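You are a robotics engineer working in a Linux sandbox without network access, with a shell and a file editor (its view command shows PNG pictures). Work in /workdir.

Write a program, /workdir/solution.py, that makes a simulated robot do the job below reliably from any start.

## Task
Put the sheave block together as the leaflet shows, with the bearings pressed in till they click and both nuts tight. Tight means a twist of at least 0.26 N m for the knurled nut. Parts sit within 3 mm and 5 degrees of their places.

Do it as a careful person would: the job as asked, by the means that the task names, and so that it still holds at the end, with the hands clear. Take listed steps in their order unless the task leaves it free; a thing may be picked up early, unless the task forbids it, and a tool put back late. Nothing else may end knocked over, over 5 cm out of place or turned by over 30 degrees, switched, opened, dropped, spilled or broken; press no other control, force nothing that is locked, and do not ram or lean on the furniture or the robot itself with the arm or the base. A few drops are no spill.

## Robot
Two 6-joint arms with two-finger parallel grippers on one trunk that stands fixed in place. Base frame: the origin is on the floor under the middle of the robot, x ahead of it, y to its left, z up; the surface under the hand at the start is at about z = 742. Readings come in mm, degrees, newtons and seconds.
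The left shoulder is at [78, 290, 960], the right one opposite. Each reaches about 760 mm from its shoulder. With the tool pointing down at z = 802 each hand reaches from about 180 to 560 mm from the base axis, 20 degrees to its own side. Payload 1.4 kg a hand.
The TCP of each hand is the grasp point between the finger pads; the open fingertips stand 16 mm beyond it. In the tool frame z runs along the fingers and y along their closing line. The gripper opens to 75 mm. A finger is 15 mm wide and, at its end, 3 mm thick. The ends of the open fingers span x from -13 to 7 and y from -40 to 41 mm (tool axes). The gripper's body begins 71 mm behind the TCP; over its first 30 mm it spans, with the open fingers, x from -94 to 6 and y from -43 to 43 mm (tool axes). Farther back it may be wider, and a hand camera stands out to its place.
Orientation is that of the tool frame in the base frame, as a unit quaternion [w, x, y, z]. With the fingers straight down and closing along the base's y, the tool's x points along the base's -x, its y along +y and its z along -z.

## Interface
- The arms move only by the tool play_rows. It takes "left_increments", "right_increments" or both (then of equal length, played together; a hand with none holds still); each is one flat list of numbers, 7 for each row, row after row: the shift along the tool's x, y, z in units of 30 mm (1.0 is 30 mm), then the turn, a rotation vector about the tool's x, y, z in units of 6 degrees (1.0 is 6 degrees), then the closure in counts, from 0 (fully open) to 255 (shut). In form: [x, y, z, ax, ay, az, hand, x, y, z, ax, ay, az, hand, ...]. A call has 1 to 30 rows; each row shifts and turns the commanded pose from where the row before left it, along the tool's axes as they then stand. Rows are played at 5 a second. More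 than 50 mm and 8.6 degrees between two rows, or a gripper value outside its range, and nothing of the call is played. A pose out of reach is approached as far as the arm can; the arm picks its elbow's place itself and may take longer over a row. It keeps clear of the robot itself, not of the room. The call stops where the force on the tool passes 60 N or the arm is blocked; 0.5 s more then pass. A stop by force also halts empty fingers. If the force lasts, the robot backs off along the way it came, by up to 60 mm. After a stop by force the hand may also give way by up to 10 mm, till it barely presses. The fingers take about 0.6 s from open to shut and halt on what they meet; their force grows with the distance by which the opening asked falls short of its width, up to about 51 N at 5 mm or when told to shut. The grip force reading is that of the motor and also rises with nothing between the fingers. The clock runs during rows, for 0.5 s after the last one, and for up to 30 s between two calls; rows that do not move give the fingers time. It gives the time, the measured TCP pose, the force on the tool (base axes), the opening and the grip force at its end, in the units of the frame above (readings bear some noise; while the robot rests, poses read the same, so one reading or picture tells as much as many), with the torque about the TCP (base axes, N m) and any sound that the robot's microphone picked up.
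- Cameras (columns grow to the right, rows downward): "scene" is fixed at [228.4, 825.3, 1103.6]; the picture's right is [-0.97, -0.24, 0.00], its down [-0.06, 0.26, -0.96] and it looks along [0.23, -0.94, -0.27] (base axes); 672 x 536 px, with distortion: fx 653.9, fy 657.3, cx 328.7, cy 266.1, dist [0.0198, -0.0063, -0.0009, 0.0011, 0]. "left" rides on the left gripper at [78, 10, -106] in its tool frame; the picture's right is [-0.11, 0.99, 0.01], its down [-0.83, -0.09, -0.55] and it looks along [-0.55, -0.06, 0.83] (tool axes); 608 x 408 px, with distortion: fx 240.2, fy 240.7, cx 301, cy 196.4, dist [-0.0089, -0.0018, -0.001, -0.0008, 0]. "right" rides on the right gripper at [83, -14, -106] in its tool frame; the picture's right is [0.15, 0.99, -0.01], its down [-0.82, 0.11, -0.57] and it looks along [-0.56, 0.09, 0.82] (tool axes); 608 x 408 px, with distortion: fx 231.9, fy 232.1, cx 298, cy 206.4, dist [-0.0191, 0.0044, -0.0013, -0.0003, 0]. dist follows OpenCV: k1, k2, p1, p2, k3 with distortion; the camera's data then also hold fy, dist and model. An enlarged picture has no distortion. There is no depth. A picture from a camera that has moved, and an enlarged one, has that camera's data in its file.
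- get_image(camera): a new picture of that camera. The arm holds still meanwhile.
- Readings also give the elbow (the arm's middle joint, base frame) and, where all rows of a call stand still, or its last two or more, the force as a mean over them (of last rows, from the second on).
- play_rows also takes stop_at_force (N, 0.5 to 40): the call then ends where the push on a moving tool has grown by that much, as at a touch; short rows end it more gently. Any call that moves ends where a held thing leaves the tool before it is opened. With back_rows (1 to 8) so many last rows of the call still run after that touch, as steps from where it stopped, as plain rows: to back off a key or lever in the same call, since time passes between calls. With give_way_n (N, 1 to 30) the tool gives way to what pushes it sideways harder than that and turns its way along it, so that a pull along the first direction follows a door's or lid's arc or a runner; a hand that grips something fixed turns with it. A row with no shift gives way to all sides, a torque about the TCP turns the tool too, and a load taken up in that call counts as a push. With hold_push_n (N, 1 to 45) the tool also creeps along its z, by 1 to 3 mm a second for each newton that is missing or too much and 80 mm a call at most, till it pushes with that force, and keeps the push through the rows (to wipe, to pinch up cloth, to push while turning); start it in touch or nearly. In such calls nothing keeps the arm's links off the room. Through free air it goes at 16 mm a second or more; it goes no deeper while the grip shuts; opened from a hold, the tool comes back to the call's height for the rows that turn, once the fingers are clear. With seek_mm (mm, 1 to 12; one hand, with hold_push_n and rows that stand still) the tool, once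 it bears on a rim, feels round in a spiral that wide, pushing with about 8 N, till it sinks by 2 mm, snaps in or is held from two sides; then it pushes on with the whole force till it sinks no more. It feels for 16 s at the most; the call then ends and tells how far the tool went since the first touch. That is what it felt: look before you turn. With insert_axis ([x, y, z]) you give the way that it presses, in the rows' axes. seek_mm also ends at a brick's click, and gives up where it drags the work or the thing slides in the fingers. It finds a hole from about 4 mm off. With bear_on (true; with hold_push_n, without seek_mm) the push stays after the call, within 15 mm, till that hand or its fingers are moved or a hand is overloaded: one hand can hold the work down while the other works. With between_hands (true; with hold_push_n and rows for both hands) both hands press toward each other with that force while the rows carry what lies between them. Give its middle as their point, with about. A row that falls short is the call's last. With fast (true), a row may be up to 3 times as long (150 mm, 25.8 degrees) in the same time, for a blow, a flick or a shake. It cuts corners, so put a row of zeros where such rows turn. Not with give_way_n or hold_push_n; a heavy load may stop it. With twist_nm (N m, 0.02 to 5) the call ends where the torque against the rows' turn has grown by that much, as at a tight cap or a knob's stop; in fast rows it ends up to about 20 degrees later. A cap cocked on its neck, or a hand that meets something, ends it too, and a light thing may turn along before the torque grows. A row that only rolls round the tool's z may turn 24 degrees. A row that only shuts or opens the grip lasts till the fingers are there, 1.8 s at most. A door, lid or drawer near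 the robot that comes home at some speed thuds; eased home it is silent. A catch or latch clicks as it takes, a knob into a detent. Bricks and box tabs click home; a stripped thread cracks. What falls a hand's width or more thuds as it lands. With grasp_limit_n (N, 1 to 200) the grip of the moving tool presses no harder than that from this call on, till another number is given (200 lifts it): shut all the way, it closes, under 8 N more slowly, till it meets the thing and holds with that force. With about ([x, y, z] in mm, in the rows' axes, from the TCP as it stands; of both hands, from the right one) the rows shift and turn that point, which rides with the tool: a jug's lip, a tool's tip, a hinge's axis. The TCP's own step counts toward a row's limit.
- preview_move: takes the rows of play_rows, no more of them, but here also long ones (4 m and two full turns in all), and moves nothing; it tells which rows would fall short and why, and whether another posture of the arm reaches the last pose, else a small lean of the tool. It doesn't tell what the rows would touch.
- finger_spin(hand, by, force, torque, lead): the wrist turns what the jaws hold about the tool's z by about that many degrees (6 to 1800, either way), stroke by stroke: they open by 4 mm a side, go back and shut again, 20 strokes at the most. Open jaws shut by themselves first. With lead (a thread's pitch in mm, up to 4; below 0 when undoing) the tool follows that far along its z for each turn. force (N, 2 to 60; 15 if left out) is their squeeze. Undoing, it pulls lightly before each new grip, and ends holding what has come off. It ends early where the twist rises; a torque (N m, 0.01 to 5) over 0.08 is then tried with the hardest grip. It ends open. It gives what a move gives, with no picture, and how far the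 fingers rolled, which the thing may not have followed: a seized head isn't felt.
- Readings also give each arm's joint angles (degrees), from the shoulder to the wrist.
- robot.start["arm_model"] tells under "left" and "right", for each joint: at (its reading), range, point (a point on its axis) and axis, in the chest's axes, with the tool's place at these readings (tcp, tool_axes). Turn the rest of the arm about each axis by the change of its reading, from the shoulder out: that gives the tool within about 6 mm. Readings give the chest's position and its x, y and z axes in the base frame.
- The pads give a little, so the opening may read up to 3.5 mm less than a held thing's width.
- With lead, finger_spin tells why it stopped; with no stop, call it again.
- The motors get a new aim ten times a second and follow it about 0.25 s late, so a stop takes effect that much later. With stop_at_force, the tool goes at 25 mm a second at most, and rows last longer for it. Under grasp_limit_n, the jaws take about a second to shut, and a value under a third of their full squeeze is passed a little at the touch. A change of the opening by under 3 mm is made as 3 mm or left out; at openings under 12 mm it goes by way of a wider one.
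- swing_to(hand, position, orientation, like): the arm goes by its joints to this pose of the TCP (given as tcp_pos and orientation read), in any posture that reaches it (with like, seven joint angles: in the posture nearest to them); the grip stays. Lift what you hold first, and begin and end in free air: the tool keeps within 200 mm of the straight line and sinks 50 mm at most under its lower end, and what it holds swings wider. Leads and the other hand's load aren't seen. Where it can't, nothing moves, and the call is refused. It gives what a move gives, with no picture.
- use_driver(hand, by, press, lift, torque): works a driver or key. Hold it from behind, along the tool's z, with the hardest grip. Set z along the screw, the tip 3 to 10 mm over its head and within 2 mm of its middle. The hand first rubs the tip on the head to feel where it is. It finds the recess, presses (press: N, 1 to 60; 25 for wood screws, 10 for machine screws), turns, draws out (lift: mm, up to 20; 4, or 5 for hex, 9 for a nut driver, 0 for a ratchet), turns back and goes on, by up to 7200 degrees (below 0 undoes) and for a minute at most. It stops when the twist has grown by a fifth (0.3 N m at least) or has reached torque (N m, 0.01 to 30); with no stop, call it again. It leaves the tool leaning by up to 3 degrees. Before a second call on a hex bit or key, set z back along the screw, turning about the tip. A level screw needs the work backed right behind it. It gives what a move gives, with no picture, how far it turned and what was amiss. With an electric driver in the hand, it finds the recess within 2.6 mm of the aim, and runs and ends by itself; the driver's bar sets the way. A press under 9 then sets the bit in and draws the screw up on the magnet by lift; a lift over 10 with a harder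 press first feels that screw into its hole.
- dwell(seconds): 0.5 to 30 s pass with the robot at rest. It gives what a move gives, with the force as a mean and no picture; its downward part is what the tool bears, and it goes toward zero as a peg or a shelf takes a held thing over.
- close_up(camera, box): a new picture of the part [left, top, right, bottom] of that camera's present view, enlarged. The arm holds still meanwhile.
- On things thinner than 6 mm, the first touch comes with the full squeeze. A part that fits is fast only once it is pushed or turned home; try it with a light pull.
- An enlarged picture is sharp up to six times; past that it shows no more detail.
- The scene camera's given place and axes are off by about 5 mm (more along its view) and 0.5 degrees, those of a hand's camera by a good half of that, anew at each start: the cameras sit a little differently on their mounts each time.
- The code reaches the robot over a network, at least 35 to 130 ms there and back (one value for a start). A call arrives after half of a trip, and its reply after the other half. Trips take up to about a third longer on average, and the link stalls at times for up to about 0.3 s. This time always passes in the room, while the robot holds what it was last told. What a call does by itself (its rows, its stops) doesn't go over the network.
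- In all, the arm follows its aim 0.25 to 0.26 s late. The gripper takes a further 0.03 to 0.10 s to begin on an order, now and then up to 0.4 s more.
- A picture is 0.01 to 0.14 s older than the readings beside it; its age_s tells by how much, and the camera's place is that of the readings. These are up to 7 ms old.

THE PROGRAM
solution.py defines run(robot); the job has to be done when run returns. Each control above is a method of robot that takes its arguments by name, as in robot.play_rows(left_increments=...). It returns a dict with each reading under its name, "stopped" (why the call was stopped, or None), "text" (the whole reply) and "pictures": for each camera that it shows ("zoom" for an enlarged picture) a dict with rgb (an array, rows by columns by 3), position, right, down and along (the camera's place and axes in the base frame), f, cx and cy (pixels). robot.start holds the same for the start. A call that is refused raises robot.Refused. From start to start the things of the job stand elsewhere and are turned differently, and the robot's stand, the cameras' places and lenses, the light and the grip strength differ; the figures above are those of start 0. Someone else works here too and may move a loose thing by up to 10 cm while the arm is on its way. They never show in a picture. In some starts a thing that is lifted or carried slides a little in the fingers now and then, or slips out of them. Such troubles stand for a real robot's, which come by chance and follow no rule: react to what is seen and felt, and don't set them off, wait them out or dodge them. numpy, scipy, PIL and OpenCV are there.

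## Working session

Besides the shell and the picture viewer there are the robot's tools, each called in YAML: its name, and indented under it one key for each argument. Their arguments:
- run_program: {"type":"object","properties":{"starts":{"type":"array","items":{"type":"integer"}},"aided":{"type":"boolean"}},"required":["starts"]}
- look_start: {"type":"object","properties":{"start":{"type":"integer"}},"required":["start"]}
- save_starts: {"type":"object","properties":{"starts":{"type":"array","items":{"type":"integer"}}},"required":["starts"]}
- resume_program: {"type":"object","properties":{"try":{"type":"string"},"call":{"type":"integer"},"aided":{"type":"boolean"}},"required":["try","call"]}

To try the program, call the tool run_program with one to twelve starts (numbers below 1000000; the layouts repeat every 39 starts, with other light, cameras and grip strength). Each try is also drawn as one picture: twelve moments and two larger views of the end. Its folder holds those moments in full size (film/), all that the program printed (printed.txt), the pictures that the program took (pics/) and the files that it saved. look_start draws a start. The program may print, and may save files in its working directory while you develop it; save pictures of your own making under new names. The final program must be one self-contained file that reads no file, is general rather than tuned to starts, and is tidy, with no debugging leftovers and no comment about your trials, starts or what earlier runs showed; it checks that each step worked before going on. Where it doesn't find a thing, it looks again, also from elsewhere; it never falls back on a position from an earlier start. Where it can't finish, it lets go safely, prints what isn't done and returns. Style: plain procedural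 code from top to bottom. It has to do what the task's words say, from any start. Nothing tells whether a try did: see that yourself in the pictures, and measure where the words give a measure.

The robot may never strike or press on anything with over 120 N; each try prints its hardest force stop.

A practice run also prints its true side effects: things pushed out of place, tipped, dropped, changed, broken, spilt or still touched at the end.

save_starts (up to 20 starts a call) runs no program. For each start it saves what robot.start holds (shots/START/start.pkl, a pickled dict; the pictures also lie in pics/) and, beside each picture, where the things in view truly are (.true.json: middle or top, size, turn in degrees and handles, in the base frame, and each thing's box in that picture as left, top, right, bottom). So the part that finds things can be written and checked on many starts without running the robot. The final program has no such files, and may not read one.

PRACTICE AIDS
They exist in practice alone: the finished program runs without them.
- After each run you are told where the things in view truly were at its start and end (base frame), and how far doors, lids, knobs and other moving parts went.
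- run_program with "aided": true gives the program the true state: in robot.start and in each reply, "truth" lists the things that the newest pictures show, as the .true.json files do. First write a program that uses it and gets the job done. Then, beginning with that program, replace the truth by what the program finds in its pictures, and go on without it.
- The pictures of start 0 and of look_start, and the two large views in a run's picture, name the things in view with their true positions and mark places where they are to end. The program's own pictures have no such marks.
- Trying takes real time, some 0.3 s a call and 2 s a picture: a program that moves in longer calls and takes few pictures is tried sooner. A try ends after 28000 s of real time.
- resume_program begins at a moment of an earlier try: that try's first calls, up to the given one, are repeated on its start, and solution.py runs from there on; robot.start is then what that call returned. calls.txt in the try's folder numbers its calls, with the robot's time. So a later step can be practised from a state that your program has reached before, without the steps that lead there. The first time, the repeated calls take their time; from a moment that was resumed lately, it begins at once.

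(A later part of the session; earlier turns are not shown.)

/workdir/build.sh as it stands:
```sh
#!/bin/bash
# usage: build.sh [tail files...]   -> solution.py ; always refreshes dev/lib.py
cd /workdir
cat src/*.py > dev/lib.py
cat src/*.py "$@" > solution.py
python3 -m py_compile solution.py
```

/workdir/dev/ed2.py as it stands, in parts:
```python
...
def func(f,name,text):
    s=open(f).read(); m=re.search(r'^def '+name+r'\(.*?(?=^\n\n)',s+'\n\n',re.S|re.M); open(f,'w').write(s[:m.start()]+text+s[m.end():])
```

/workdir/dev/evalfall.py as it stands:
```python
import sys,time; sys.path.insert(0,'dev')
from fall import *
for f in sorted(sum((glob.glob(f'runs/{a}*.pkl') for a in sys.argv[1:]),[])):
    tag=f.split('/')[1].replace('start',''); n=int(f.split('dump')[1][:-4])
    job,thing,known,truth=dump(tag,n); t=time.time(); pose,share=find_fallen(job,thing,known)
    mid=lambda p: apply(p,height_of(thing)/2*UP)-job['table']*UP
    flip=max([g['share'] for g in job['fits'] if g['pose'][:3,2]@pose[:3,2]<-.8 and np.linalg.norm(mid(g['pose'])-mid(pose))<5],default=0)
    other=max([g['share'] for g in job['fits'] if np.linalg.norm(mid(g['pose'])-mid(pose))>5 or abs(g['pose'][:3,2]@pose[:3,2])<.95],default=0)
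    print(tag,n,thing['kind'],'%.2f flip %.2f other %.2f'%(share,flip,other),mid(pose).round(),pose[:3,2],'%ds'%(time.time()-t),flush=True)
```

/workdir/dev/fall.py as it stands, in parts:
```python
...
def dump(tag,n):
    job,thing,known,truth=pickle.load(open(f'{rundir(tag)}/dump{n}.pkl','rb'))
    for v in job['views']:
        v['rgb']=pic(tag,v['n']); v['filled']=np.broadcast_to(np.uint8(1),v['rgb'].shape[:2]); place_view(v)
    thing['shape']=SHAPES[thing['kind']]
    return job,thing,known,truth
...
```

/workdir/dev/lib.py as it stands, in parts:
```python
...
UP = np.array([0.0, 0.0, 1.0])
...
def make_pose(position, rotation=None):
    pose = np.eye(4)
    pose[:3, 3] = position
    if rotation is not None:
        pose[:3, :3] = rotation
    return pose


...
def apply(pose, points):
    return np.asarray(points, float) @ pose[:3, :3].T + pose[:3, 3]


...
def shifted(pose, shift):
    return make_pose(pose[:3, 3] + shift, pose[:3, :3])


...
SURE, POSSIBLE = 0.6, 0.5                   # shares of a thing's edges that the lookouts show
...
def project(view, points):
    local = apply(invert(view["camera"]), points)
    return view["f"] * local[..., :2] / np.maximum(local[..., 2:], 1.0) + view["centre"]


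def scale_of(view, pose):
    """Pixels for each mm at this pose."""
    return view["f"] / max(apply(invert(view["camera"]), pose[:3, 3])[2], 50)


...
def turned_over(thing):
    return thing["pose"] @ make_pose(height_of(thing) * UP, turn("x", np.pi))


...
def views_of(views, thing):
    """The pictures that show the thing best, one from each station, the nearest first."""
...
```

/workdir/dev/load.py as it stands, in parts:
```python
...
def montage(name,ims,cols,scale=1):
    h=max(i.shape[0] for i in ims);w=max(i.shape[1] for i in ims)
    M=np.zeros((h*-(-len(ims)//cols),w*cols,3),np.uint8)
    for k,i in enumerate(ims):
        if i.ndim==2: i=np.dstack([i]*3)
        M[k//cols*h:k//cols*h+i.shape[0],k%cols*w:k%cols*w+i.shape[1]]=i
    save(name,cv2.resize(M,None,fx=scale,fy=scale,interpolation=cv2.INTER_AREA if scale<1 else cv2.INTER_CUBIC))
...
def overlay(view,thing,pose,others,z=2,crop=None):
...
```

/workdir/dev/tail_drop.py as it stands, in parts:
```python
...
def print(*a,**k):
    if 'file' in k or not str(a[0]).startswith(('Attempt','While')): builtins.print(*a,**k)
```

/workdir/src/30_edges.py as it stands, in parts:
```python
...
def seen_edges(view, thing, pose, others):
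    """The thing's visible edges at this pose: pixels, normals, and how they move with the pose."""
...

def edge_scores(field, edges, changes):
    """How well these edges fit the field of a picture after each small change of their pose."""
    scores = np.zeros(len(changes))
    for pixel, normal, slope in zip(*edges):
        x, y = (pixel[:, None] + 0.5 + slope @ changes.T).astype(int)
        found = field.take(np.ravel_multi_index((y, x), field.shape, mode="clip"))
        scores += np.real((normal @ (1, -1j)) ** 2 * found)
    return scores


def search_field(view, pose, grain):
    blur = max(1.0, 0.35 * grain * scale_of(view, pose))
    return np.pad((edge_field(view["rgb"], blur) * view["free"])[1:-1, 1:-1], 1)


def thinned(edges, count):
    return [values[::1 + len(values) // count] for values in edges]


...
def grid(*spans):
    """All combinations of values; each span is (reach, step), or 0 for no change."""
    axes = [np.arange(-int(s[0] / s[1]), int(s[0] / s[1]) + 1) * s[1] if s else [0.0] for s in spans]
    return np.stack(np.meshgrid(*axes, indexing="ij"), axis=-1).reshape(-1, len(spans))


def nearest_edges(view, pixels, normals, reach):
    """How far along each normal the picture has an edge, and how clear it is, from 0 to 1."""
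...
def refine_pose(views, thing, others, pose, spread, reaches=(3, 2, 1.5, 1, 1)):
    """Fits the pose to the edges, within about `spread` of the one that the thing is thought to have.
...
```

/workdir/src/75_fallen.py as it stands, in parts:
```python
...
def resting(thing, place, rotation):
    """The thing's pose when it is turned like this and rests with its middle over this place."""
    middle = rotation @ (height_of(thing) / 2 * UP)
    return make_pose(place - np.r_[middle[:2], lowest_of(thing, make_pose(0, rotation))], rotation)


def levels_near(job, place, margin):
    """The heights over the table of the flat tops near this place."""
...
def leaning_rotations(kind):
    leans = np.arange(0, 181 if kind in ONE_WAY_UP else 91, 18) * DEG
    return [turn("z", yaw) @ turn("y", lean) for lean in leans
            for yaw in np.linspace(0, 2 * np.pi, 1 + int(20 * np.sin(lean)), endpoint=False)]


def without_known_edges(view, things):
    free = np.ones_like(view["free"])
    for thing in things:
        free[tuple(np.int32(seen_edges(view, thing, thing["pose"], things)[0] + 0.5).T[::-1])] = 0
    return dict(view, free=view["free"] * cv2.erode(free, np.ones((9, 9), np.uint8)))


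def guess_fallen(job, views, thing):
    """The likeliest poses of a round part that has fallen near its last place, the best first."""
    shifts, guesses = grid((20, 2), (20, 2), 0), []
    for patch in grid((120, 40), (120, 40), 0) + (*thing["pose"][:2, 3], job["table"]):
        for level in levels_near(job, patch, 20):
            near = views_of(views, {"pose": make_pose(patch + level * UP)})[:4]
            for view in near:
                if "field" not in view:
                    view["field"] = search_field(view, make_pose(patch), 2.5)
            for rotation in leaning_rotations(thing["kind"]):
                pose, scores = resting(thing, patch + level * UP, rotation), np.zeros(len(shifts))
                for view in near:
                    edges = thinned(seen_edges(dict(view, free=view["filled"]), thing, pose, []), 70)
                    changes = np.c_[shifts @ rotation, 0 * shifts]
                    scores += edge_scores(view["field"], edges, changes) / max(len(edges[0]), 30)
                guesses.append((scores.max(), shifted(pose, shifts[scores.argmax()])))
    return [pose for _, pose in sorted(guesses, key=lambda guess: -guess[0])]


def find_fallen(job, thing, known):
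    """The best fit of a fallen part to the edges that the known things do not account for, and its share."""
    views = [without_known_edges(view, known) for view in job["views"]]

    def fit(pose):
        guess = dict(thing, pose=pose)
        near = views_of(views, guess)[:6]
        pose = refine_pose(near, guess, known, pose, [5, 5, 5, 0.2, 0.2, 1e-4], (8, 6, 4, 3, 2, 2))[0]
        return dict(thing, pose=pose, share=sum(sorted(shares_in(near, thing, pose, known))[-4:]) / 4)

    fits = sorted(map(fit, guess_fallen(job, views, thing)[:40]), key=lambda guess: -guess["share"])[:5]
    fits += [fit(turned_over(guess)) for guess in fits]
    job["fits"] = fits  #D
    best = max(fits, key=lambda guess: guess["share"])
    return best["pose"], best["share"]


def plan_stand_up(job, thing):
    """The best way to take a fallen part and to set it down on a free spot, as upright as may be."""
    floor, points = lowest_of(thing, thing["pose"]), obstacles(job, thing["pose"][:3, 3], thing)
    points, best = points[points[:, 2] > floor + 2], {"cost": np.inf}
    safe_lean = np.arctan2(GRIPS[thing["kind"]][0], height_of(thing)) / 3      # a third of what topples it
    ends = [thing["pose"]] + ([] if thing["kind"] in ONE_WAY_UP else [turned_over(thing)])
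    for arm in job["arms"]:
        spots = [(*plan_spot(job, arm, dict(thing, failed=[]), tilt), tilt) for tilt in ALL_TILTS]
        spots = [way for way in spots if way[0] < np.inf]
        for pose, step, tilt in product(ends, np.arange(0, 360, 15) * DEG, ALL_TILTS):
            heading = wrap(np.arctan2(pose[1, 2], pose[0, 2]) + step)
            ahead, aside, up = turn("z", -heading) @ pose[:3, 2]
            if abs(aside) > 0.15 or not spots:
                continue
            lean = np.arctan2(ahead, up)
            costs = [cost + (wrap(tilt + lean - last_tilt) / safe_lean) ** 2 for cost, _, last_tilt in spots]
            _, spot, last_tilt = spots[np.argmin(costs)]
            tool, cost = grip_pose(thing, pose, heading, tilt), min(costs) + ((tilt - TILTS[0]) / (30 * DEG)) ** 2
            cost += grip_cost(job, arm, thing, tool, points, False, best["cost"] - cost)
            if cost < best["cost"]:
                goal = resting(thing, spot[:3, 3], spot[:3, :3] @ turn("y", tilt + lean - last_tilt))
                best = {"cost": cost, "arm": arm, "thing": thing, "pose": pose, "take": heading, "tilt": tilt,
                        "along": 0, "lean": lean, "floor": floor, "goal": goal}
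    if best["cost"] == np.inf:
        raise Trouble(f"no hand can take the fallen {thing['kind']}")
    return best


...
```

View /workdir/v/b.png

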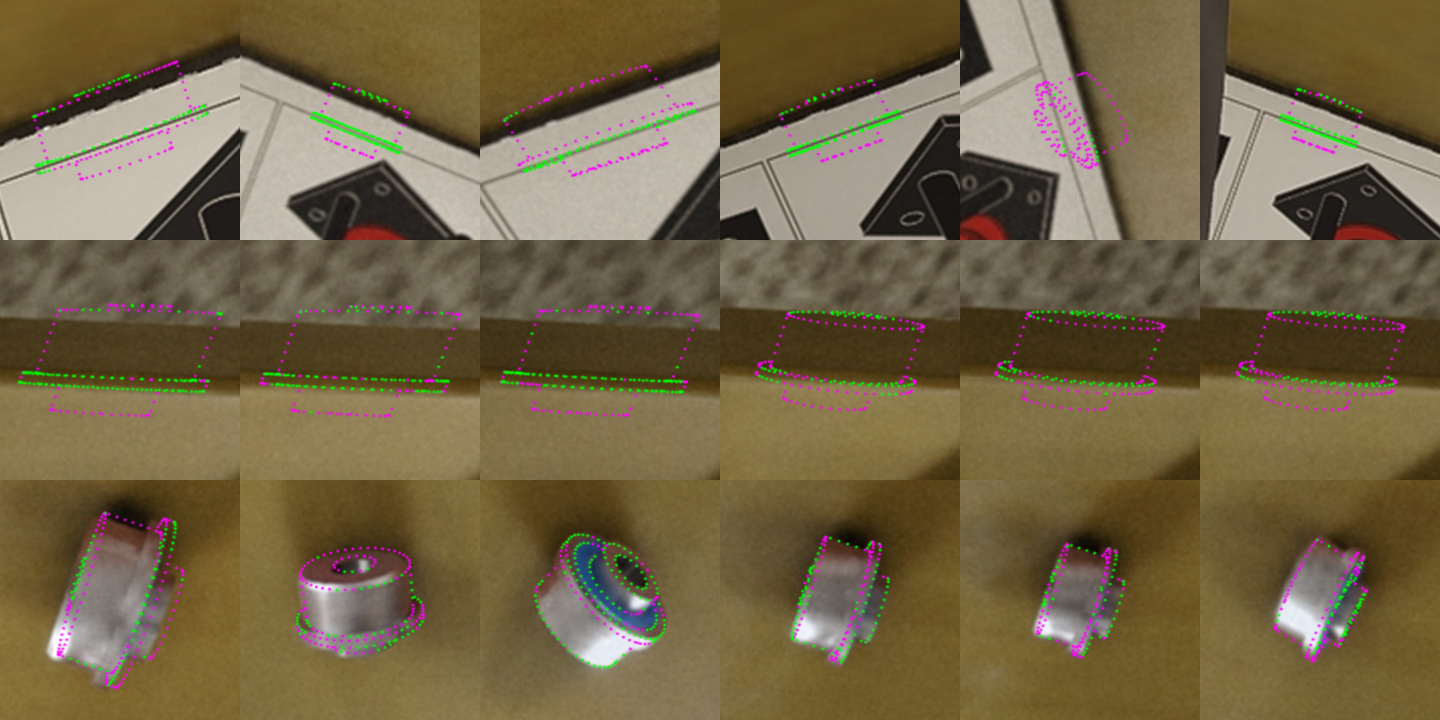

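```bash
cd /workdir; cat > /tmp/ed.py <<'E'
import sys; sys.path.insert(0,'dev'); from ed2 import *
f='src/75_fallen.py'
func(f,'guess_fallen','''def crossing_sets(edges):
    """The edges that run the commonest way, and those across it; a straight line fits only one set."""
    turns = (edges[1] @ (1, 1j)) ** 2
    along = np.real(turns * np.conj(turns.sum())) > 0
    return [[values[chosen] for values in edges] for chosen in (along, ~along)]


def busy_patches(job, views, place):
    """The patches of table round this place that show the most edges running all ways, with their pictures."""
    patches = []
    for patch in grid((320, 40), (320, 40), 0) + (*place[:2], job["table"]):
        near, contents = views_of(views, {"pose": make_pose(patch + 10 * UP)})[:4], [0]
        for view in near:
            if "field" not in view:
                view["field"] = search_field(dict(view, free=view["unknown"]), make_pose(patch), 2.5)
            middle, half = project(view, patch + 10 * UP), 35 * scale_of(view, make_pose(patch))
            (left, top), (right, bottom) = np.int32([middle - half, middle + half]).clip(0)
            window = view["field"][top:bottom, left:right]
            contents.append((np.sum(abs(window) ** 2) - abs(np.sum(window * abs(window)))) / half**2)
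        patches.append((np.median(contents) / (1 + (np.linalg.norm((patch - place)[:2]) / 80) ** 2), patch))
    return [patch for content, patch in sorted(patches, key=lambda entry: -entry[0])[:50] if content]


def guess_fallen(job, views, thing):
    """The likeliest poses of a round part that has fallen, the best first."""
    shifts, guesses = grid((20, 2), (20, 2), 0), []
    for patch in busy_patches(job, views, thing["pose"][:3, 3]):
        for level in levels_near(job, patch, 20):
            near, found = views_of(views, {"pose": make_pose(patch + (level + 10) * UP)})[:4], []
            for rotation in leaning_rotations(thing["kind"]):
                pose, scores = resting(thing, patch + level * UP, rotation), np.zeros(len(shifts))
                changes = np.c_[shifts @ rotation, 0 * shifts]
                for view in near:
                    sets = [thinned(edges, 35) for edges in crossing_sets(seen_edges(view, thing, pose, []))]
                    scores += np.minimum(*(edge_scores(unknown_edges(view, pose), edges, changes)
                                           / max(len(edges[0]), 12) for edges in sets))
                found.append((scores.max(), shifted(pose, shifts[scores.argmax()])))
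            guesses += sorted(found, key=lambda guess: -guess[0])[:6]
    return [pose for _, pose in sorted(guesses, key=lambda guess: -guess[0])]


def all_round_share(view, thing, others):
    """The share of the thing's edges that the picture shows, of the set that it shows less well."""
    pose = refine_pose([view], thing, others, thing["pose"], [1, 1, 1, 0.02, 0.02, 1e-4], (3, 2, 1.5))[0]
    shares, reach = [], max(1.5, 0.4 * scale_of(view, pose))
    for pixels, normals, _ in crossing_sets(seen_edges(view, thing, pose, others)):
        offsets, clear = nearest_edges(view, pixels, normals, reach) if len(pixels) else (0, 0)
        shares.append(np.sum(clear * (abs(offsets) < reach)) / max(len(pixels), 12))
    return min(shares)
''')
func(f,'without_known_edges','''def mark_known_edges(view, things):
    free = np.ones_like(view["free"])
    for thing in things:
        free[tuple(np.int32(seen_edges(view, thing, thing["pose"], things)[0] + 0.5).T[::-1])] = 0
    return dict(view, unknown=view["free"] * cv2.erode(free, np.ones((9, 9), np.uint8)))


def unknown_edges(view, pose):
    """The picture's field of edges for a search near this pose, without those of the known things."""
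    if "field" not in view:
        view["field"] = search_field(dict(view, free=view["unknown"]), pose, 2.5)
    return view["field"]
''')
sub(f,'''        near, contents = views_of(views, {"pose": make_pose(patch + 10 * UP)})[:4], [0]
        for view in near:
            if "field" not in view:
                view["field"] = search_field(dict(view, free=view["unknown"]), make_pose(patch), 2.5)
            middle, half = project(view, patch + 10 * UP), 35 * scale_of(view, make_pose(patch))
            (left, top), (right, bottom) = np.int32([middle - half, middle + half]).clip(0)
            window = view["field"][top:bottom, left:right]
''','''        pose, contents = make_pose(patch + (max(levels_near(job, patch, 0)) + 10) * UP), [0]
        for view in views_of(views, {"pose": pose})[:4]:
            middle, half = project(view, pose[:3, 3]), 35 * scale_of(view, pose)
            (left, top), (right, bottom) = np.int32([middle - half, middle + half]).clip(0)
            window = unknown_edges(view, pose)[top:bottom, left:right]
''')
sub(f,'running all ways, with their pictures."""','running all ways."""')
func(f,'find_fallen','''def find_fallen(job, thing, known):
    """The best fit of a fallen part to the edges that the known things do not account for, and its share."""
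    views = [mark_known_edges(view, known) for view in job["views"]]

    def fit(pose):
        guess = dict(thing, pose=pose)
        near = [dict(view, free=view["unknown"]) for view in views_of(views, guess)[:6]]
        guess["pose"] = refine_pose(near, guess, known, pose, [5, 5, 5, 0.2, 0.2, 1e-4], (8, 6, 4, 3, 2, 2))[0]
        return dict(guess, share=sum(sorted(all_round_share(view, guess, known) for view in near)[-4:]) / 4)

    fits = sorted(map(fit, guess_fallen(job, views, thing)[:50]), key=lambda guess: -guess["share"])
    job["all"] = fits  #D
    fits = fits[:5] + [fit(turned_over(guess)) for guess in fits[:5]]
    job["fits"] = fits + job["all"]  #D
    best = max(fits, key=lambda guess: guess["share"])
    return best["pose"], best["share"]
''')
func('src/30_edges.py','edge_scores','''def edge_scores(field, edges, changes):
    """How well these edges fit the field of a picture after each small change of their pose."""
    scores, batch = np.zeros(len(changes)), 1 + 20000 // len(changes)
    for first in range(0, len(edges[0]), batch):
        pixels, normals, slopes = (values[first:first + batch] for values in edges)
        x, y = np.moveaxis(pixels[:, :, None] + 0.5 + slopes @ changes.T, 1, 0).astype(int)
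        found = field.take(np.ravel_multi_index((y, x), field.shape, mode="clip"))
        scores += np.real((normals @ (1, -1j))[:, None] ** 2 * found).sum(axis=0)
    return scores
''')
E
python3 /tmp/ed.py && ./build.sh dev/tail_log.py dev/tail_drop.py; sed -i 's/or abs(g\[.pose.\]\[:3,2\]@pose\[:3,2\])<.95\]/]/' dev/evalfall.py; export OMP_NUM_THREADS=1 OPENBLAS_NUM_THREADS=1; (timeout 570 python3 dev/evalfall.py 046_start289/dump > /tmp/a.txt 2>&1 & timeout 570 python3 dev/evalfall.py 046_start284/dump 046_start287/dump 046_start291/dump >/tmp/b.txt 2>&1; wait); cat /tmp/a.txt /tmp/b.txt
```

```text
046_289 1015 bearing 0.68 flip 0.37 other 0.29 [421.  84.   8.] [-0.05 -0.03 -1.  ] 76s
046_289 1226 bearing 0.32 flip 0.25 other 0.31 [ 281. -458.    9.] [-0.01 -0.33 -0.94] 65s
046_289 1270 bearing 0.33 flip 0.29 other 0.33 [ 423. -319.   11.] [ 0.31  0.19 -0.93] 65s
046_289 1314 bearing 0.43 flip 0.24 other 0.34 [ 424. -318.   12.] [0.21 0.97 0.11] 70s
046_289 363 spacer 0.89 flip 0.87 other 0.85 [567. -74.   6.] [-0.06  0.01  1.  ] 40s
046_289 769 bearing 0.65 flip 0.37 other 0.29 [660. -55.   8.] [ 0.02 -0.01 -1.  ] 108s
046_284 1461 roller 0.80 flip 0.75 other 0.56 [448. -39.  14.] [-0.71 -0.6   0.37] 44s
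046_284 1903 nut 0.85 flip 0.83 other 0.29 [392.  17.  19.] [0.01 0.01 1.  ] 45s
046_284 559 sheave 0.75 flip 0.74 other 0.46 [ 474. -156.   20.] [ 0.24 -0.37  0.9 ] 86s
046_287 486 sheave 0.80 flip 0.71 other 0.41 [427.  57.  20.] [-0.2  -0.04 -0.98] 98s
046_291 1177 sheave 0.80 flip 0.74 other 0.37 [600.  67.  13.] [0.15 0.06 0.99] 102s
046_291 2069 nut 0.78 flip 0.76 other 0.72 [514.  70.  72.] [-0.01  0.01  1.  ] 52s
046_291 644 sheave 0.44 flip 0.40 other 0.29 [575. -27.  18.] [ 0.13  0.35 -0.93] 100s
```

```bash
cd /workdir; cat > /tmp/e4.py <<'E'
import sys,time; sys.path.insert(0,'dev')
from fall import *
b=max(pickle.load(open('/tmp/fits1226.pkl','rb')),key=lambda g:g['share'])
ims=[]
for n in (1226,1270,1314):
    job,thing,known,truth=dump('046_289',n)
    views=[mark_known_edges(v,known) for v in job['views']]
    P=busy_patches(job,views,thing['pose'][:3,3]); mid=apply(b['pose'],8*UP)
    print(n,'patch rank',[i for i,p in enumerate(P) if abs(p-mid)[:2].max()<21])
    for cnt in (6,12):
        near=[dict(v,free=v['unknown']) for v in views_of(views,b)[:cnt]]
        g=dict(b); g['pose']=refine_pose(near,g,known,b['pose'],[5,5,5,.2,.2,1e-4],(8,6,4,3,2,2))[0]
        print(np.round([all_round_share(v,g,known) for v in near],2),apply(g['pose'],8*UP).round(1),g['pose'][:3,2].round(2))
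    if n==1270:
        for v in near:
            p=refine_pose([v],g,known,g['pose'],[1,1,1,.02,.02,1e-4],(3,2,1.5))[0]; ims.append(overlay(v,thing,p,known,2,240))
montage('b',ims,6)
job,thing,known,truth=dump('046_291',644)
views=[mark_known_edges(v,known) for v in job['views']]
P=busy_patches(job,views,thing['pose'][:3,3]); print('644 rank',[i for i,p in enumerate(P) if abs(p[:2]-(501,1)).max()<21],thing['pose'][:3,3],[(k['kind'],k['pose'][:2,3].round().tolist(),round(k['share'],2)) for k in known if k['kind'] in ('sheave','plate')])
E
python3 /tmp/e4.py
```

```text
1226 patch rank [0]
[0.31 0.45 0.63 0.45 0.37 0.35] [ 424.8 -316.3  746.5] [0.2  0.97 0.1 ]
[0.21 0.43 0.62 0.43 0.38 0.38 0.34 0.43 0.38 0.35 0.56 0.78] [ 424.3 -316.4  746.9] [0.21 0.97 0.1 ]
1270 patch rank [0]
[0.31 0.33 0.3  0.49 0.63 0.66] [ 425.1 -316.2  746.5] [0.17 0.98 0.13]
[0.31 0.36 0.44 0.49 0.61 0.63 0.44 0.37 0.37 0.38 0.36 0.33] [ 424.9 -316.4  746.6] [0.21 0.97 0.09]
1314 patch rank [0]
[0.36 0.35 0.46 0.43 0.26 0.29] [ 423.  -318.   749.5] [0.21 0.97 0.12]
[0.37 0.31 0.37 0.47 0.46 0.49 0.63 0.63 0.61 0.44 0.38 0.35] [ 424.7 -316.2  747.1] [0.18 0.98 0.1 ]
644 rank [] [539.66  68.58 826.61] [('plate', [556.0, 23.0], np.float64(0.71))]
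```

View /workdir/v/b.png

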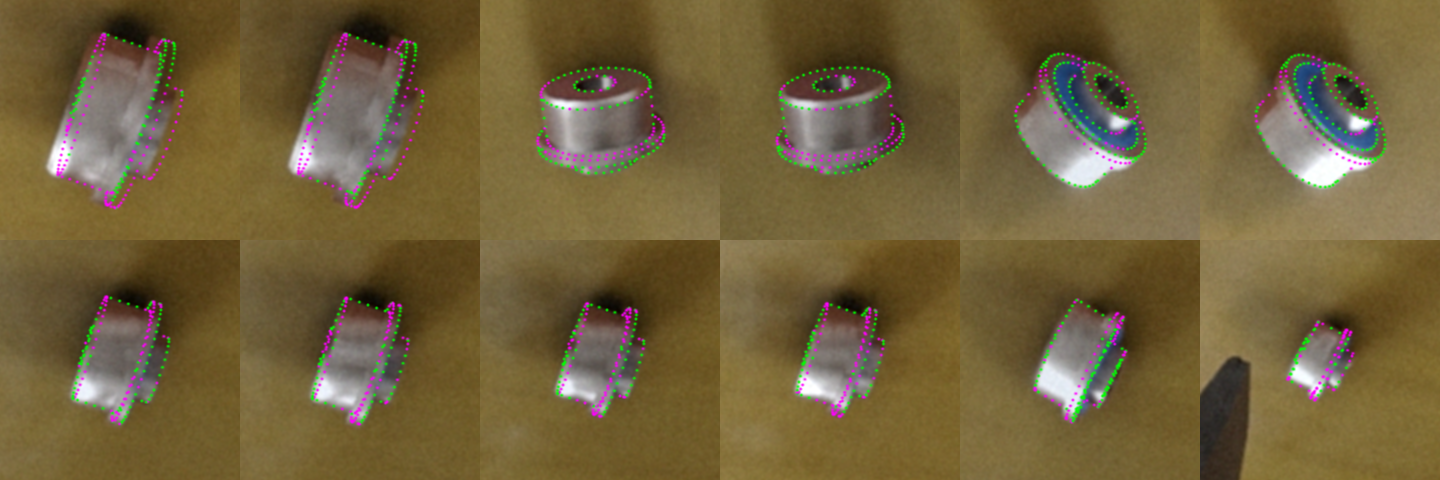

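```bash
cd /workdir; cat > /tmp/e5.py <<'E'
import sys,time; sys.path.insert(0,'dev')
from fall import *
ims=[]
for tag,n,xy in (('046_291',644,(501,1)),('046_291',2069,(481,-49)),('046_289',769,(660,-55)),('046_289',1226,(425,-316)),('046_284',1461,(448,-39)),('046_289',363,(567,-74))):
    job,thing,known,truth=dump(tag,n)
    views=[mark_known_edges(v,known) for v in job['views']]
    place=thing['pose'][:3,3]; C=[];T=[]
    for patch in grid((320, 40), (320, 40), 0) + (*place[:2], job["table"]):
        pose, contents = make_pose(patch + (max(levels_near(job, patch, 0)) + 10) * UP), [0]
        for view in views_of(views, {"pose": pose})[:4]:
            middle, half = project(view, pose[:3, 3]), 35 * scale_of(view, pose)
            (left, top), (right, bottom) = np.int32([middle - half, middle + half]).clip(0)
            window = unknown_edges(view, pose)[top:bottom, left:right]
            contents.append((np.sum(abs(window) ** 2) - abs(np.sum(window * abs(window)))) / half**2)
        C.append(np.median(contents)); T.append(abs(patch[:2]-xy).max()<=20.5)
    C=np.array(C); T=np.array(T); print(tag,n,C[T].round(2),np.percentile(C,[10,30,50,70,90]).round(2))
    im=np.dstack([np.uint8(np.clip(C.reshape(17,17)**.5*255,0,255))]*3); im[T.reshape(17,17),0]=255; ims.append(cv2.resize(im,None,fx=12,fy=12,interpolation=0))
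    if n==1226:
        patch=(grid((320, 40), (320, 40), 0) + (*place[:2], job["table"]))[T][0]; shifts=grid((20,2),(20,2),0)
        for cnt in (4,8):
            near=views_of(views, {"pose": make_pose(patch + 10 * UP)})[:cnt]; found=[]
            for rotation in leaning_rotations('bearing'):
                pose, scores = resting(thing, patch, rotation), np.zeros(len(shifts)); changes = np.c_[shifts @ rotation, 0 * shifts]
                for view in near:
                    sets = [thinned(edges, 35) for edges in crossing_sets(seen_edges(view, thing, pose, []))]
                    scores += np.minimum(*(edge_scores(unknown_edges(view, pose), edges, changes)/ max(len(edges[0]), 12) for edges in sets))
                found.append((scores.max()/cnt,rotation[:,2]@(.2,.97,.1)))
            found.sort(reverse=True); print([(i,round(f[0],2),round(f[1],2)) for i,f in enumerate(np.array(found).tolist()) if f[1]>.95 or i<3])
montage('b',ims,6)
E
python3 /tmp/e5.py
```

```text
046_291 644 [0.31] [0.17 0.38 0.64 1.03 1.89]
046_291 2069 [0.65] [0.11 0.3  0.59 1.02 1.88]
046_289 769 [1.09] [0.23 0.44 0.67 1.   1.94]
046_289 1226 [0.9] [0.15 0.38 0.72 1.32 1.93]
[(0, 0.37, -0.29), (1, 0.34, -0.03), (2, 0.33, 0.18), (15, 0.28, 0.98), (19, 0.26, 0.98), (34, 0.23, 0.97), (69, 0.18, 0.95)]
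[(0, 0.34, -0.1), (1, 0.32, 0.18), (2, 0.32, -0.29), (25, 0.25, 0.98), (33, 0.24, 0.98), (84, 0.15, 0.97), (89, 0.14, 0.95)]
046_284 1461 [1.02] [0.13 0.31 0.58 0.87 1.38]
046_289 363 [0.9] [0.3  0.46 0.68 0.98 1.96]
```

View /workdir/v/b.png

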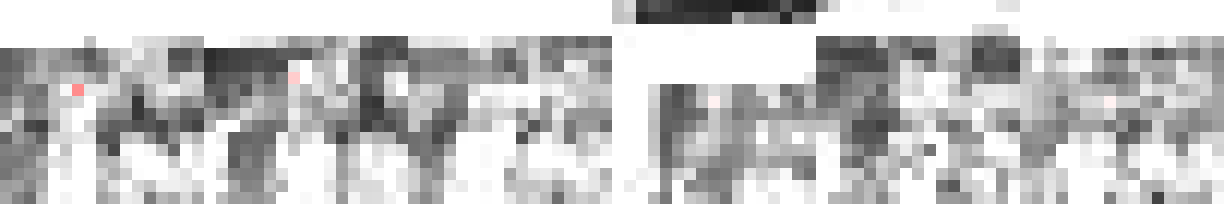

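```bash
cd /workdir; cat > /tmp/ed.py <<'E'
import sys,re; sys.path.insert(0,'dev'); from ed2 import *
f='src/75_fallen.py'
s=open(f).read()
a=s.index('def mark_known_edges'); b=s.index('def plan_stand_up')
s=s[:a]+'''def without_known_edges(view, things, pose):
    """The picture made ready for a search round this pose that passes over the edges of these things."""
    free = np.ones_like(view["free"])
    for thing in things:
        free[tuple(np.int32(seen_edges(view, thing, thing["pose"], things)[0] + 0.5).T[::-1])] = 0
    free = view["free"] * cv2.erode(free, np.ones((9, 9), np.uint8))
    return dict(view, unknown=free, field=cache(partial(search_field, dict(view, free=free), pose, 2.5)))


def crossing_sets(edges):
    """The edges that run the commonest way, and those across it; a straight line fits only one set."""
    turns = (edges[1] @ (1, 1j)) ** 2
    along = np.real(turns * np.conj(turns.sum())) > 0
    return [[values[chosen] for values in edges] for chosen in (along, ~along)]


def guess_fallen(job, views, thing, patch):
    """The likeliest poses of a round part that has fallen on this patch of the table, with their scores."""
    shifts, guesses = grid((20, 2), (20, 2), 0), []
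    for level in levels_near(job, patch, 20):
        near = views_of(views, {"pose": make_pose(patch + level * UP)})[:4]
        for rotation in leaning_rotations(thing["kind"]):
            pose, scores = resting(thing, patch + level * UP, rotation), np.zeros(len(shifts))
            changes = np.c_[shifts @ rotation, 0 * shifts]
            for view in near:
                sets = [thinned(edges, 35) for edges in crossing_sets(seen_edges(view, thing, pose, []))]
                scores += np.minimum(*(edge_scores(view["field"](), edges, changes) / max(len(edges[0]), 12)
                                       for edges in sets))
            guesses.append((scores.max(), shifted(pose, shifts[scores.argmax()])))
    return sorted(guesses, key=lambda guess: -guess[0])[:30]


def all_round_share(view, thing, others):
    """The share of the thing's edges that the picture shows, of the set that it shows less well."""
    pose = refine_pose([view], thing, others, thing["pose"], [1, 1, 1, 0.02, 0.02, 1e-4], (3, 2, 1.5))[0]
    shares, reach = [], max(1.5, 0.4 * scale_of(view, pose))
    for pixels, normals, _ in crossing_sets(seen_edges(view, thing, pose, others)):
        offsets, clear = nearest_edges(view, pixels, normals, reach) if len(pixels) else (0, 0)
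        shares.append(np.sum(clear * (abs(offsets) < reach)) / max(len(pixels), 12))
    return min(shares)


def find_fallen(job, thing, known):
    """The best fit of a fallen part to the edges that the known things do not account for, and its share."""
    views, fits = [without_known_edges(view, known, thing["pose"]) for view in job["views"]], []

    def fit(pose):
        guess = dict(thing, pose=pose)
        near = [dict(view, free=view["unknown"]) for view in views_of(views, guess)[:9]]
        guess["pose"] = refine_pose(near, guess, known, pose, [5, 5, 5, 0.2, 0.2, 1e-4], (8, 6, 4, 3, 2, 2))[0]
        return dict(guess, share=sum(sorted(all_round_share(view, guess, known) for view in near)[-4:]) / 4)

    steps = sorted(grid((240, 40), (240, 40), 0), key=np.linalg.norm)
    for patches in np.split(steps + np.r_[thing["pose"][:2, 3], job["table"]], (37, 97)):
        guesses = [guess for patch in patches for guess in guess_fallen(job, views, thing, patch)]
        fits += [fit(pose) for _, pose in sorted(guesses, key=lambda guess: -guess[0])[:80]]
        fits.sort(key=lambda guess: -guess["share"])
        if fits[0]["share"] > SURE:
            break
    fits += [fit(turned_over(guess)) for guess in fits[:5]]
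    job["fits"] = fits  #D
    best = max(fits, key=lambda guess: guess["share"])
    return best["pose"], best["share"]


'''+s[b:]
open(f,'w').write(s)
E
python3 /tmp/ed.py; sed -n 1,16p src/10_core.py; grep -n "filled" src/*.py
```

```text
"""Puts the sheave block together with two soft arms and their hand cameras.

Lengths are in mm and angles in radians, unless a name or a comment says otherwise.
A pose is a 4 x 4 matrix in the base frame. All that is known about the robot and
the work is kept in one dict, `job`, which every step reads and updates.
"""
from contextlib import suppress
from itertools import combinations, product

import cv2
import numpy as np
from scipy.linalg import block_diag
from scipy.spatial.transform import Rotation

DEG = np.pi / 180
UP = np.array([0.0, 0.0, 1.0])
src/20_pics.py:23:    rgb, filled = picture["rgb"], np.broadcast_to(np.uint8(1), picture["rgb"].shape[:2])
src/20_pics.py:26:        rgb, filled = (cv2.undistort(image, lenses[0], np.array(picture["dist"], float), None, lenses[1])
src/20_pics.py:27:                       for image in (rgb, 255 * filled))
src/20_pics.py:28:        filled //= 255
src/20_pics.py:29:    view = {"rgb": rgb, "filled": filled, "f": f, "centre": np.array([cx, cy]),
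src/20_pics.py:38:    arm, free = view["arm"], view["filled"].copy()
src/40_calib.py:5:                free=views[0]["filled"])
```

```bash
cd /workdir; sed -i 's/^from itertools import/from functools import cache, partial\nfrom itertools import/' src/10_core.py; python3 -V; ./build.sh dev/tail_log.py dev/tail_drop.py; export OMP_NUM_THREADS=1 OPENBLAS_NUM_THREADS=1; (python3 dev/evalfall.py 046_start289/dump > /tmp/a.txt 2>&1 & python3 dev/evalfall.py 046_start284/dump 046_start287/dump 046_start291/dump >/tmp/b.txt 2>&1; wait); cat /tmp/a.txt /tmp/b.txt
```

```text
Python 3.13.15
Still running in the background as job /tmp/bash_jobs.1000/63dbf730e533 (pid 1109).
```

```bash
cd /workdir; cat src/80_steps.py; sed -n 140,232p src/45_find.py
```

```text
# ---------------------------------------------------------------- the job
def farthest_axle(job, plate_pose):
    return max(min(np.linalg.norm((apply(plate_pose, (x, 0, 0)) - arm["base"])[:2]) for arm in job["arms"])
               for x, _, _ in AXLES + MIDDLE_POST)


def draw_plate_in(job, least_gain):
    """Slides a wall plate that lies at the end of the arms' reach a little nearer, by its middle post."""
    plate = job["plate"]
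    points = obstacles(job, plate["pose"][:3, 3], plate)
    size = np.array(plate["shape"]["slabs"][0][:2])

    def room(pose):
        return np.max(abs(apply(invert(pose), points)[:, :2]) - size, axis=1).min(initial=99)

    def turned_by():
        return abs(wrap(yaw_of(plate["pose"]) - yaw_of(job["home"]), np.pi))

    goal, least = plate["pose"], min(16, room(plate["pose"]))
    for angle in np.arange(-60, 61, 15) * DEG:
        for length in range(5, 50, 5):
            pose = shifted(plate["pose"], turn("z", angle) @ (-length, 0, 0))
            if room(pose) < least or np.linalg.norm((pose - job["home"])[:3, 3]) > LONGEST_SLIDE:
                break
            if farthest_axle(job, pose) < farthest_axle(job, goal):
                goal = pose
    if (farthest_axle(job, plate["pose"]) < max(EASY_REACH, farthest_axle(job, goal) + least_gain)
            or turned_by() > 12 * DEG):
        return
    post = {"kind": "post", "pose": plate["pose"]}
    plan = plan_carry(job, post, plate["pose"])
    if plan["cost"] < np.inf:
        arm, shift = plan["arm"], goal[:3, 3] - plate["pose"][:3, 3]
        trace("drag", arm["name"], plan["tilt"] / DEG, shift)  #D
        arm["grip"] = opening_for(post)
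        travel(job, arm, raised(job, arm, grip_pose(post, post["pose"], plan["take"], plan["tilt"])))
        must_see(job, arm, plate)
        settle_at(job, arm, grip_pose(post, plate["pose"], plan["take"], plan["tilt"]))
        shut(job, arm, 16)
        grip = tool_pose(arm)
        for length in np.arange(-10, 41, 8) + np.linalg.norm(shift):
            pinch, free = apply(tool_pose(arm), PINCH), room(plate["pose"])
            play(job, arm, list(np.linspace(arm["aim"], joints_for(arm, shifted(grip, length * unit(shift))), 6)))
            plate["pose"] = shifted(plate["pose"], (apply(tool_pose(arm), PINCH) - pinch) * (1, 1, 0))
            seen = look_at(job, arm, plate, 5)
            trace(" ", plate["pose"][:3, 3] - job["home"][:3, 3], turned_by() / DEG, room(plate["pose"]))  #D
            if (not seen or arm["gap"] < 3 or (goal - plate["pose"])[:3, 3] @ unit(shift) < 6
                    or turned_by() > 15 * DEG or room(plate["pose"]) < min(12, free - 1)):
                break
        let_go(job, arm, opening_for(post))
        must_see(job, arm, plate)


def choose_part(job, kind, posts, release):
    """A plan to put a part of this kind on one of these posts; an awkward part is first brought nearer."""
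    plan = plan_step(job, kind, posts, release)
    if plan["cost"] > 8 and kind != "cover":
        relay = plan_relay(job, plan["thing"], job["plate"]["pose"] @ make_pose((plan["post"][0], 0, release)))
        if relay["cost"] + 3 < plan["cost"]:
            trace("relay", relay["arm"]["name"], relay["cost"], plan["cost"], relay["spot"][:3, 3])  #D
            pick(job, relay)
            put_down(job, relay["arm"], make_pose(relay["spot"][:3, 3], turn("z", relay["put"])))
            plan = plan_step(job, kind, posts, release)
    if plan["cost"] == np.inf:
        job["stale"] = True
        raise Trouble(f"no hand can take the {kind} to its post")
    trace("plan", plan["arm"]["name"], plan["cost"], np.array([plan["tilt"], plan["take"], plan["put"]]) / DEG, plan["along"])  #D
    return plan


def free_hands(job):
    """Puts back what a hand holds, and lifts the hands off the work."""
    for arm in job["arms"]:
        if holds(arm):
            put_down(job, arm, plan_put_back(job, arm))
        elif not arm["parked"]:
            job["stale"] |= arm["held"] is not None
            let_go(job, arm, min(max(arm["gap"] + 10, arm["grip"]), FULL_GAP))


def look_on_post(job, plan, seat):
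    """Tells whether a part that was lost is on its post after all."""
    arm, (x, _, top) = plan["arm"], plan["post"]
    thing = dict(plan["thing"], pose=job["plate"]["pose"] @ make_pose((x, 0, seat)))
    travel(job, arm, raised(job, arm, grip_pose(thing, thing["pose"], plan["put"], plan["tilt"])))
    with suppress(Trouble):
        height_on_post(job, arm, thing, x, np.arange(seat, top + 4, 7))
        plan["thing"]["pose"], job["placed"] = thing["pose"], plan["thing"]
        job["things"].append(plan["thing"])
    return job["placed"] is not None


def recover(job, plan, seat):
    """Gets the hands free, and finds out where things are if one was not where it should be."""
    free_hands(job)
    if job["stale"]:
        survey_again(job)
        for thing in job["lost"]:
            on_post = plan and thing is plan["thing"] and look_on_post(job, plan, seat)
            if not on_post and "slabs" not in thing["shape"] and thing["kind"] in missing(job, SURE):
                bring_back(job, thing)
        job.update(stale=False, views=[])


def fit_part(job, kind, posts, seat):
    """Puts a part on one of these posts and gets it home, in several attempts if need be; gives the post."""
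    plan, snaps, release = None, job["snaps"], seat + RELEASE.get(kind, 1)
    for attempt in range(ATTEMPTS):
        try:
            if attempt:
                recover(job, plan, seat)
            if not job["placed"]:
                if any(step[0] == "pillar" for step in job["todo"]):
                    draw_plate_in(job, 8 if kind == "pillar" else 20)
                plan = choose_part(job, kind, posts, release)
                pick(job, plan)
                thread_on(job, plan, release)
                job["placed"] = plan["thing"]
                let_go(job, plan["arm"], opening_for(plan["thing"]))
            if kind == "nut":
                screw_down(job, plan["thing"], plan["post"][0], seat)
            else:
                ease_down(job, plan, seat)
            if kind == "bearing":
                press_home(job, plan["thing"], snaps)
            build_in(job, plan["thing"], plan["post"][0], seat)
            return plan["post"]
        except Trouble as trouble:
            trace("TROUBLE", str(trouble))  #D
            print(f"Attempt {attempt + 1} at a {kind} failed: {trouble}.")
    raise Trouble(f"a {kind} could not be fitted in {ATTEMPTS} attempts")


def assemble(job):
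    while job["todo"]:
        kind, posts, seat = job["todo"][0]
        checkpoint(job, kind)  #D
        posts.remove(fit_part(job, kind, posts, seat))
        if not posts:
            del job["todo"][0]


def withdraw(job):
    for _ in range(3):
        try:
            free_hands(job)
            for arm in job["arms"]:
                park(job, arm)
            return
        except Trouble as trouble:
            print(f"While the hands were drawn back, {trouble}.")


def run(robot):
    job = new_job(robot)
    try:
        survey(job)
        assemble(job)
        print("The sheave block is together: both bearings clicked and both nuts are tight.")
    except (Trouble, robot.Refused) as trouble:
        left = ", ".join(f"{len(posts)} x {kind}" for kind, posts, _ in job["todo"])
        print(f"Not finished, as {trouble}. Still to be fitted: {left}.")
    withdraw(job)
        for guess in guesses:
            guess["pose"] = search_pose(views, guess, [], grid((8, 4), (200, 5), 0, 0, 0, (0.02, 0.02)), 5)
            guess["pose"], guess["share"], _ = refine_pose(views, guess, [], guess["pose"], [50, 50, 3, 1e-4, 1e-4, 1])
        for guess in sorted(guesses, key=lambda g: -g["share"]):
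            apart = [np.linalg.norm((guess["pose"] - stand["pose"])[:2, 3]) for stand in stands]
            if guess["share"] > enough and min(apart, default=999) > 300:
                stands.append(dict(guess, rest=0))
                trace(kind, guess["pose"][:3, 3], guess["share"])  #D
    return stands


def points_on(stands):
    points = [apply(stand["pose"], shape_edges(stand["shape"], UP, 12)[:, :3] * (1, share, 1))
              for stand in stands for share in np.linspace(0, 1, 15)]
    return np.unique(np.round(np.vstack([np.zeros((0, 3)), *points]) / 6), axis=0) * 6


def refit(job, views, thing):
    """Sets a thing at its height over the table, and finds it again near where it was thought to be."""
    thing["pose"][2, 3] = job["table"] + thing["rest"]
    pose = search_pose(views, thing, job["things"], grid((16, 2), (16, 2), 0, 0, 0, 0), 2)
    thing["pose"] = refine_pose(views, thing, job["things"], pose, [50, 50, 0.1, 1e-4, 1e-4, 0.05])[0]


def looks_right(views, thing):
    """Whether the thing's top, beside its first hole, is about as bright as that of its kind."""
    x, y, radius, z = thing["shape"].get("rings", [(0, 0, 8, 8)])[0]
    points, values = apply(thing["pose"], ring_samples(x, y, 1.6 * radius, z, 2)[:, :3]), [0]
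    for view in views:
        pixels = project(view, points)
        values += list(view["rgb"][tuple(np.int32(pixels[in_picture(view, pixels)] + 0.5).T[::-1])].max(axis=1))
    thing["value"] = np.median(values)  #D
    return np.median(values) < 170 if thing["kind"] in ("plate", "roller", "nut") else np.median(values) > 60


def stands_over(thing, place, margin):
    return hidden_by(thing, [place + 200 * UP], [place - 200 * UP], margin)[0]


def find_kind(job, maps, kind, count, found, doubt):
    """Adds up to `count` things of a kind to those found; the table's height is known within `doubt`."""
    rests = np.array(RESTS.get(kind, (0, BOARD_THICKNESS)))
    feet = job["table"] + np.add.outer(rests, grid((doubt, 2.7 * maps[0]["step"]))).ravel()
    boards, guesses = [thing for thing in found if thing["kind"] == "board"], []
    known = kind == "plate" and "plate" in job
    for guess in guess_block(job, maps) if known else guess_places(maps, kind, feet, 8 + 2 * count):
        place, views = guess["pose"][:3, 3], views_of(job["views"], guess)[:5]
        possible = rests
        if boards and "slabs" not in guess["shape"]:
            possible = rests[(rests > 0) == stands_over(boards[0], place, 0)]
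        guess["rest"] = possible[np.argmin(abs(place[2] - job["table"] - possible))]
        level = dict(guess, pose=shifted(guess["pose"], (job["table"] + guess["rest"] - place[2]) * UP))
        guess["pose"] = refine_pose(views, level, found, guess["pose"], [5, 5, doubt / 2, 1e-4, 1e-4, 0.05],
                                    (6, 4, 3, 2, 2))[0]
        guess["share"] = np.mean(shares_in(views, guess, guess["pose"], found) or 0)
        off_level = abs(guess["pose"][2, 3] - job["table"] - guess["rest"])
        if len(views) > 1 and guess["share"] > POSSIBLE and off_level < doubt + 2:
            as_upside_down = np.mean(shares_in(views, guess, turned_over(guess), found)) if kind in ONE_WAY_UP else 0
            if (known or looks_right(views, guess)) and as_upside_down < guess["share"] + 0.04:
                guesses.append(guess)
    for guess in sorted(guesses, key=lambda g: -g["share"]):
        others = [thing for thing in found if thing["kind"] != "board" or kind == "board"]
        if count and not any(stands_over(other, guess["pose"][:3, 3], 3) for other in others):
            found.append(guess)
            count -= 1
        elif not any(stands_over(other, guess["pose"][:3, 3], 3) for other in others):  #D
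            job.setdefault("spare", []).append(guess)  #D


def wanted(job):
    """How many loose things there should be of each kind, in the order in which they are told apart."""
    counts = dict.fromkeys(("plate", "board", "cover", "sheave", "pillar", "roller", "nut", "bearing", "washer",
                            "spacer"), 0)
    counts.update(plate=1, board=1)
    for kind, posts, _ in job["todo"]:
        counts[kind] += len(posts)
    if job["placed"]:
        counts[job["placed"]["kind"]] -= 1
    return counts


def find_things(job):
    """All the loose things that the enlarged pictures from the lookouts show, the wall plate first."""
    coarse, fine, found = top_views(job, job["views"], 3.0), top_views(job, job["views"], 1.2), []
    for kind, count in wanted(job).items():
        first = kind == "plate" and "plate" not in job      # it tells the table's height
        if count:
            find_kind(job, coarse if "slabs" in SHAPES[kind] else fine, kind, count, found, 20 if first else 4)
        if first and found:
            job["table"] = found[0]["pose"][2, 3]
    return found
```

```bash
cd /workdir; ls dev/*.py dev/*.sh | tr '\n' ' '; sleep 420; cat /tmp/a.txt /tmp/b.txt
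```

```text
dev/around.py dev/ba0.py dev/base0.py dev/drops.sh dev/ed.py dev/ed2.py dev/evalfall.py dev/fall.py dev/final_v1.py dev/final_v2.py dev/geo.py dev/kin.py dev/lg.sh dev/lib.py dev/load.py dev/mkresume.py dev/mont.py dev/nut.sh dev/s.sh dev/show.py dev/sum.py dev/t1.py dev/t10.py dev/t11.py dev/t12.py dev/t13.py dev/t14.py dev/t15.py dev/t16.py dev/t17.py dev/t18.py dev/t19.py dev/t2.py dev/t20.py dev/t21.py dev/t22.py dev/t23.py dev/t24.py dev/t25.py dev/t26.py dev/t27.py dev/t28.py dev/t29.py dev/t3.py dev/t30.py dev/t31.py dev/t32.py dev/t33.py dev/t34.py dev/t35.py dev/t36.py dev/t37.py dev/t38.py dev/t4.py dev/t40.py dev/t41.py dev/t42.py dev/t43.py dev/t44.py dev/t45.py dev/t46.py dev/t47.py dev/t48.py dev/t49.py dev/t5.py dev/t50.py dev/t51.py dev/t52.py dev/t53.py dev/t54.py dev/t55.py dev/t56.py dev/t57.py dev/t58.py dev/t59.py dev/t6.py dev/t60.py dev/t61.py dev/t62.py dev/t63.py dev/t64.py dev/t65.py dev/t66.py dev/t67.py dev/t68.py dev/t69.py dev/t7.py dev/t70.py dev/t71.py dev/t72.py dev/t8.py dev/t80.py dev/t81.py dev/t82.py dev/t83.py dev/t84.py dev/t85.py dev/t86.py dev/t87.py dev/t88.py dev/t89.py dev/t9.py dev/t90.py dev/tail_a1.py dev/tail_drop.py dev/tail_exp.py dev/tail_log.py dev/tail_m1.py dev/tail_m2.py dev/tail_p1.py dev/tail_resume.py dev/tail_survey.py dev/tail_x1.py dev/tail_x2.py dev/tail_x3.py dev/tail_x4.py dev/tail_x5.py dev/tail_x6.py dev/tail_x7.py dev/tail_x8.py dev/tail_x9.py dev/unused.py 046_289 1015 bearing 0.71 flip 0.42 other 0.37 [421.  84.   8.] [-0.   -0.02 -1.  ] 84s
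046_289 1226 bearing 0.48 flip 0.32 other 0.32 [ 425. -316.   10.] [0.21 0.97 0.1 ] 252s
046_289 1270 bearing 0.55 flip 0.31 other 0.36 [ 425. -316.   11.] [0.18 0.98 0.1 ] 250s
046_289 1314 bearing 0.59 flip 0.32 other 0.36 [ 425. -316.   11.] [0.18 0.98 0.1 ] 226s
046_289 363 spacer 0.93 flip 0.00 other 0.86 [567. -74.   6.] [-0.04  0.01  1.  ] 40s
046_289 769 bearing 0.70 flip 0.41 other 0.49 [660. -55.   8.] [ 0.01 -0.01 -1.  ] 93s
046_284 1461 roller 0.81 flip 0.77 other 0.62 [448. -39.  14.] [-0.71 -0.61  0.37] 46s
046_284 1903 nut 0.88 flip 0.85 other 0.44 [393.  17.  19.] [0.   0.01 1.  ] 49s
046_284 559 sheave 0.80 flip 0.76 other 0.52 [ 474. -156.   20.] [ 0.24 -0.37  0.9 ] 93s
046_287 486 sheave 0.81 flip 0.73 other 0.50 [427.  57.  21.] [-0.21 -0.02 -0.98] 111s
046_291 1177 sheave 0.82 flip 0.75 other 0.44 [599.  67.  13.] [0.14 0.07 0.99] 117s
046_291 2069 nut 0.82 flip 0.78 other 0.74 [514.  70.  73.] [0. 0. 1.] 53s
046_291 644 sheave 0.85 flip 0.68 other 0.52 [501.   1.  19.] [-0.09 -0.07 -0.99] 98s
046_291 907 sheave 0.79 flip 0.72 other 0.52 [536.  75.  17.] [-0.    0.01 -1.  ] 96s
```

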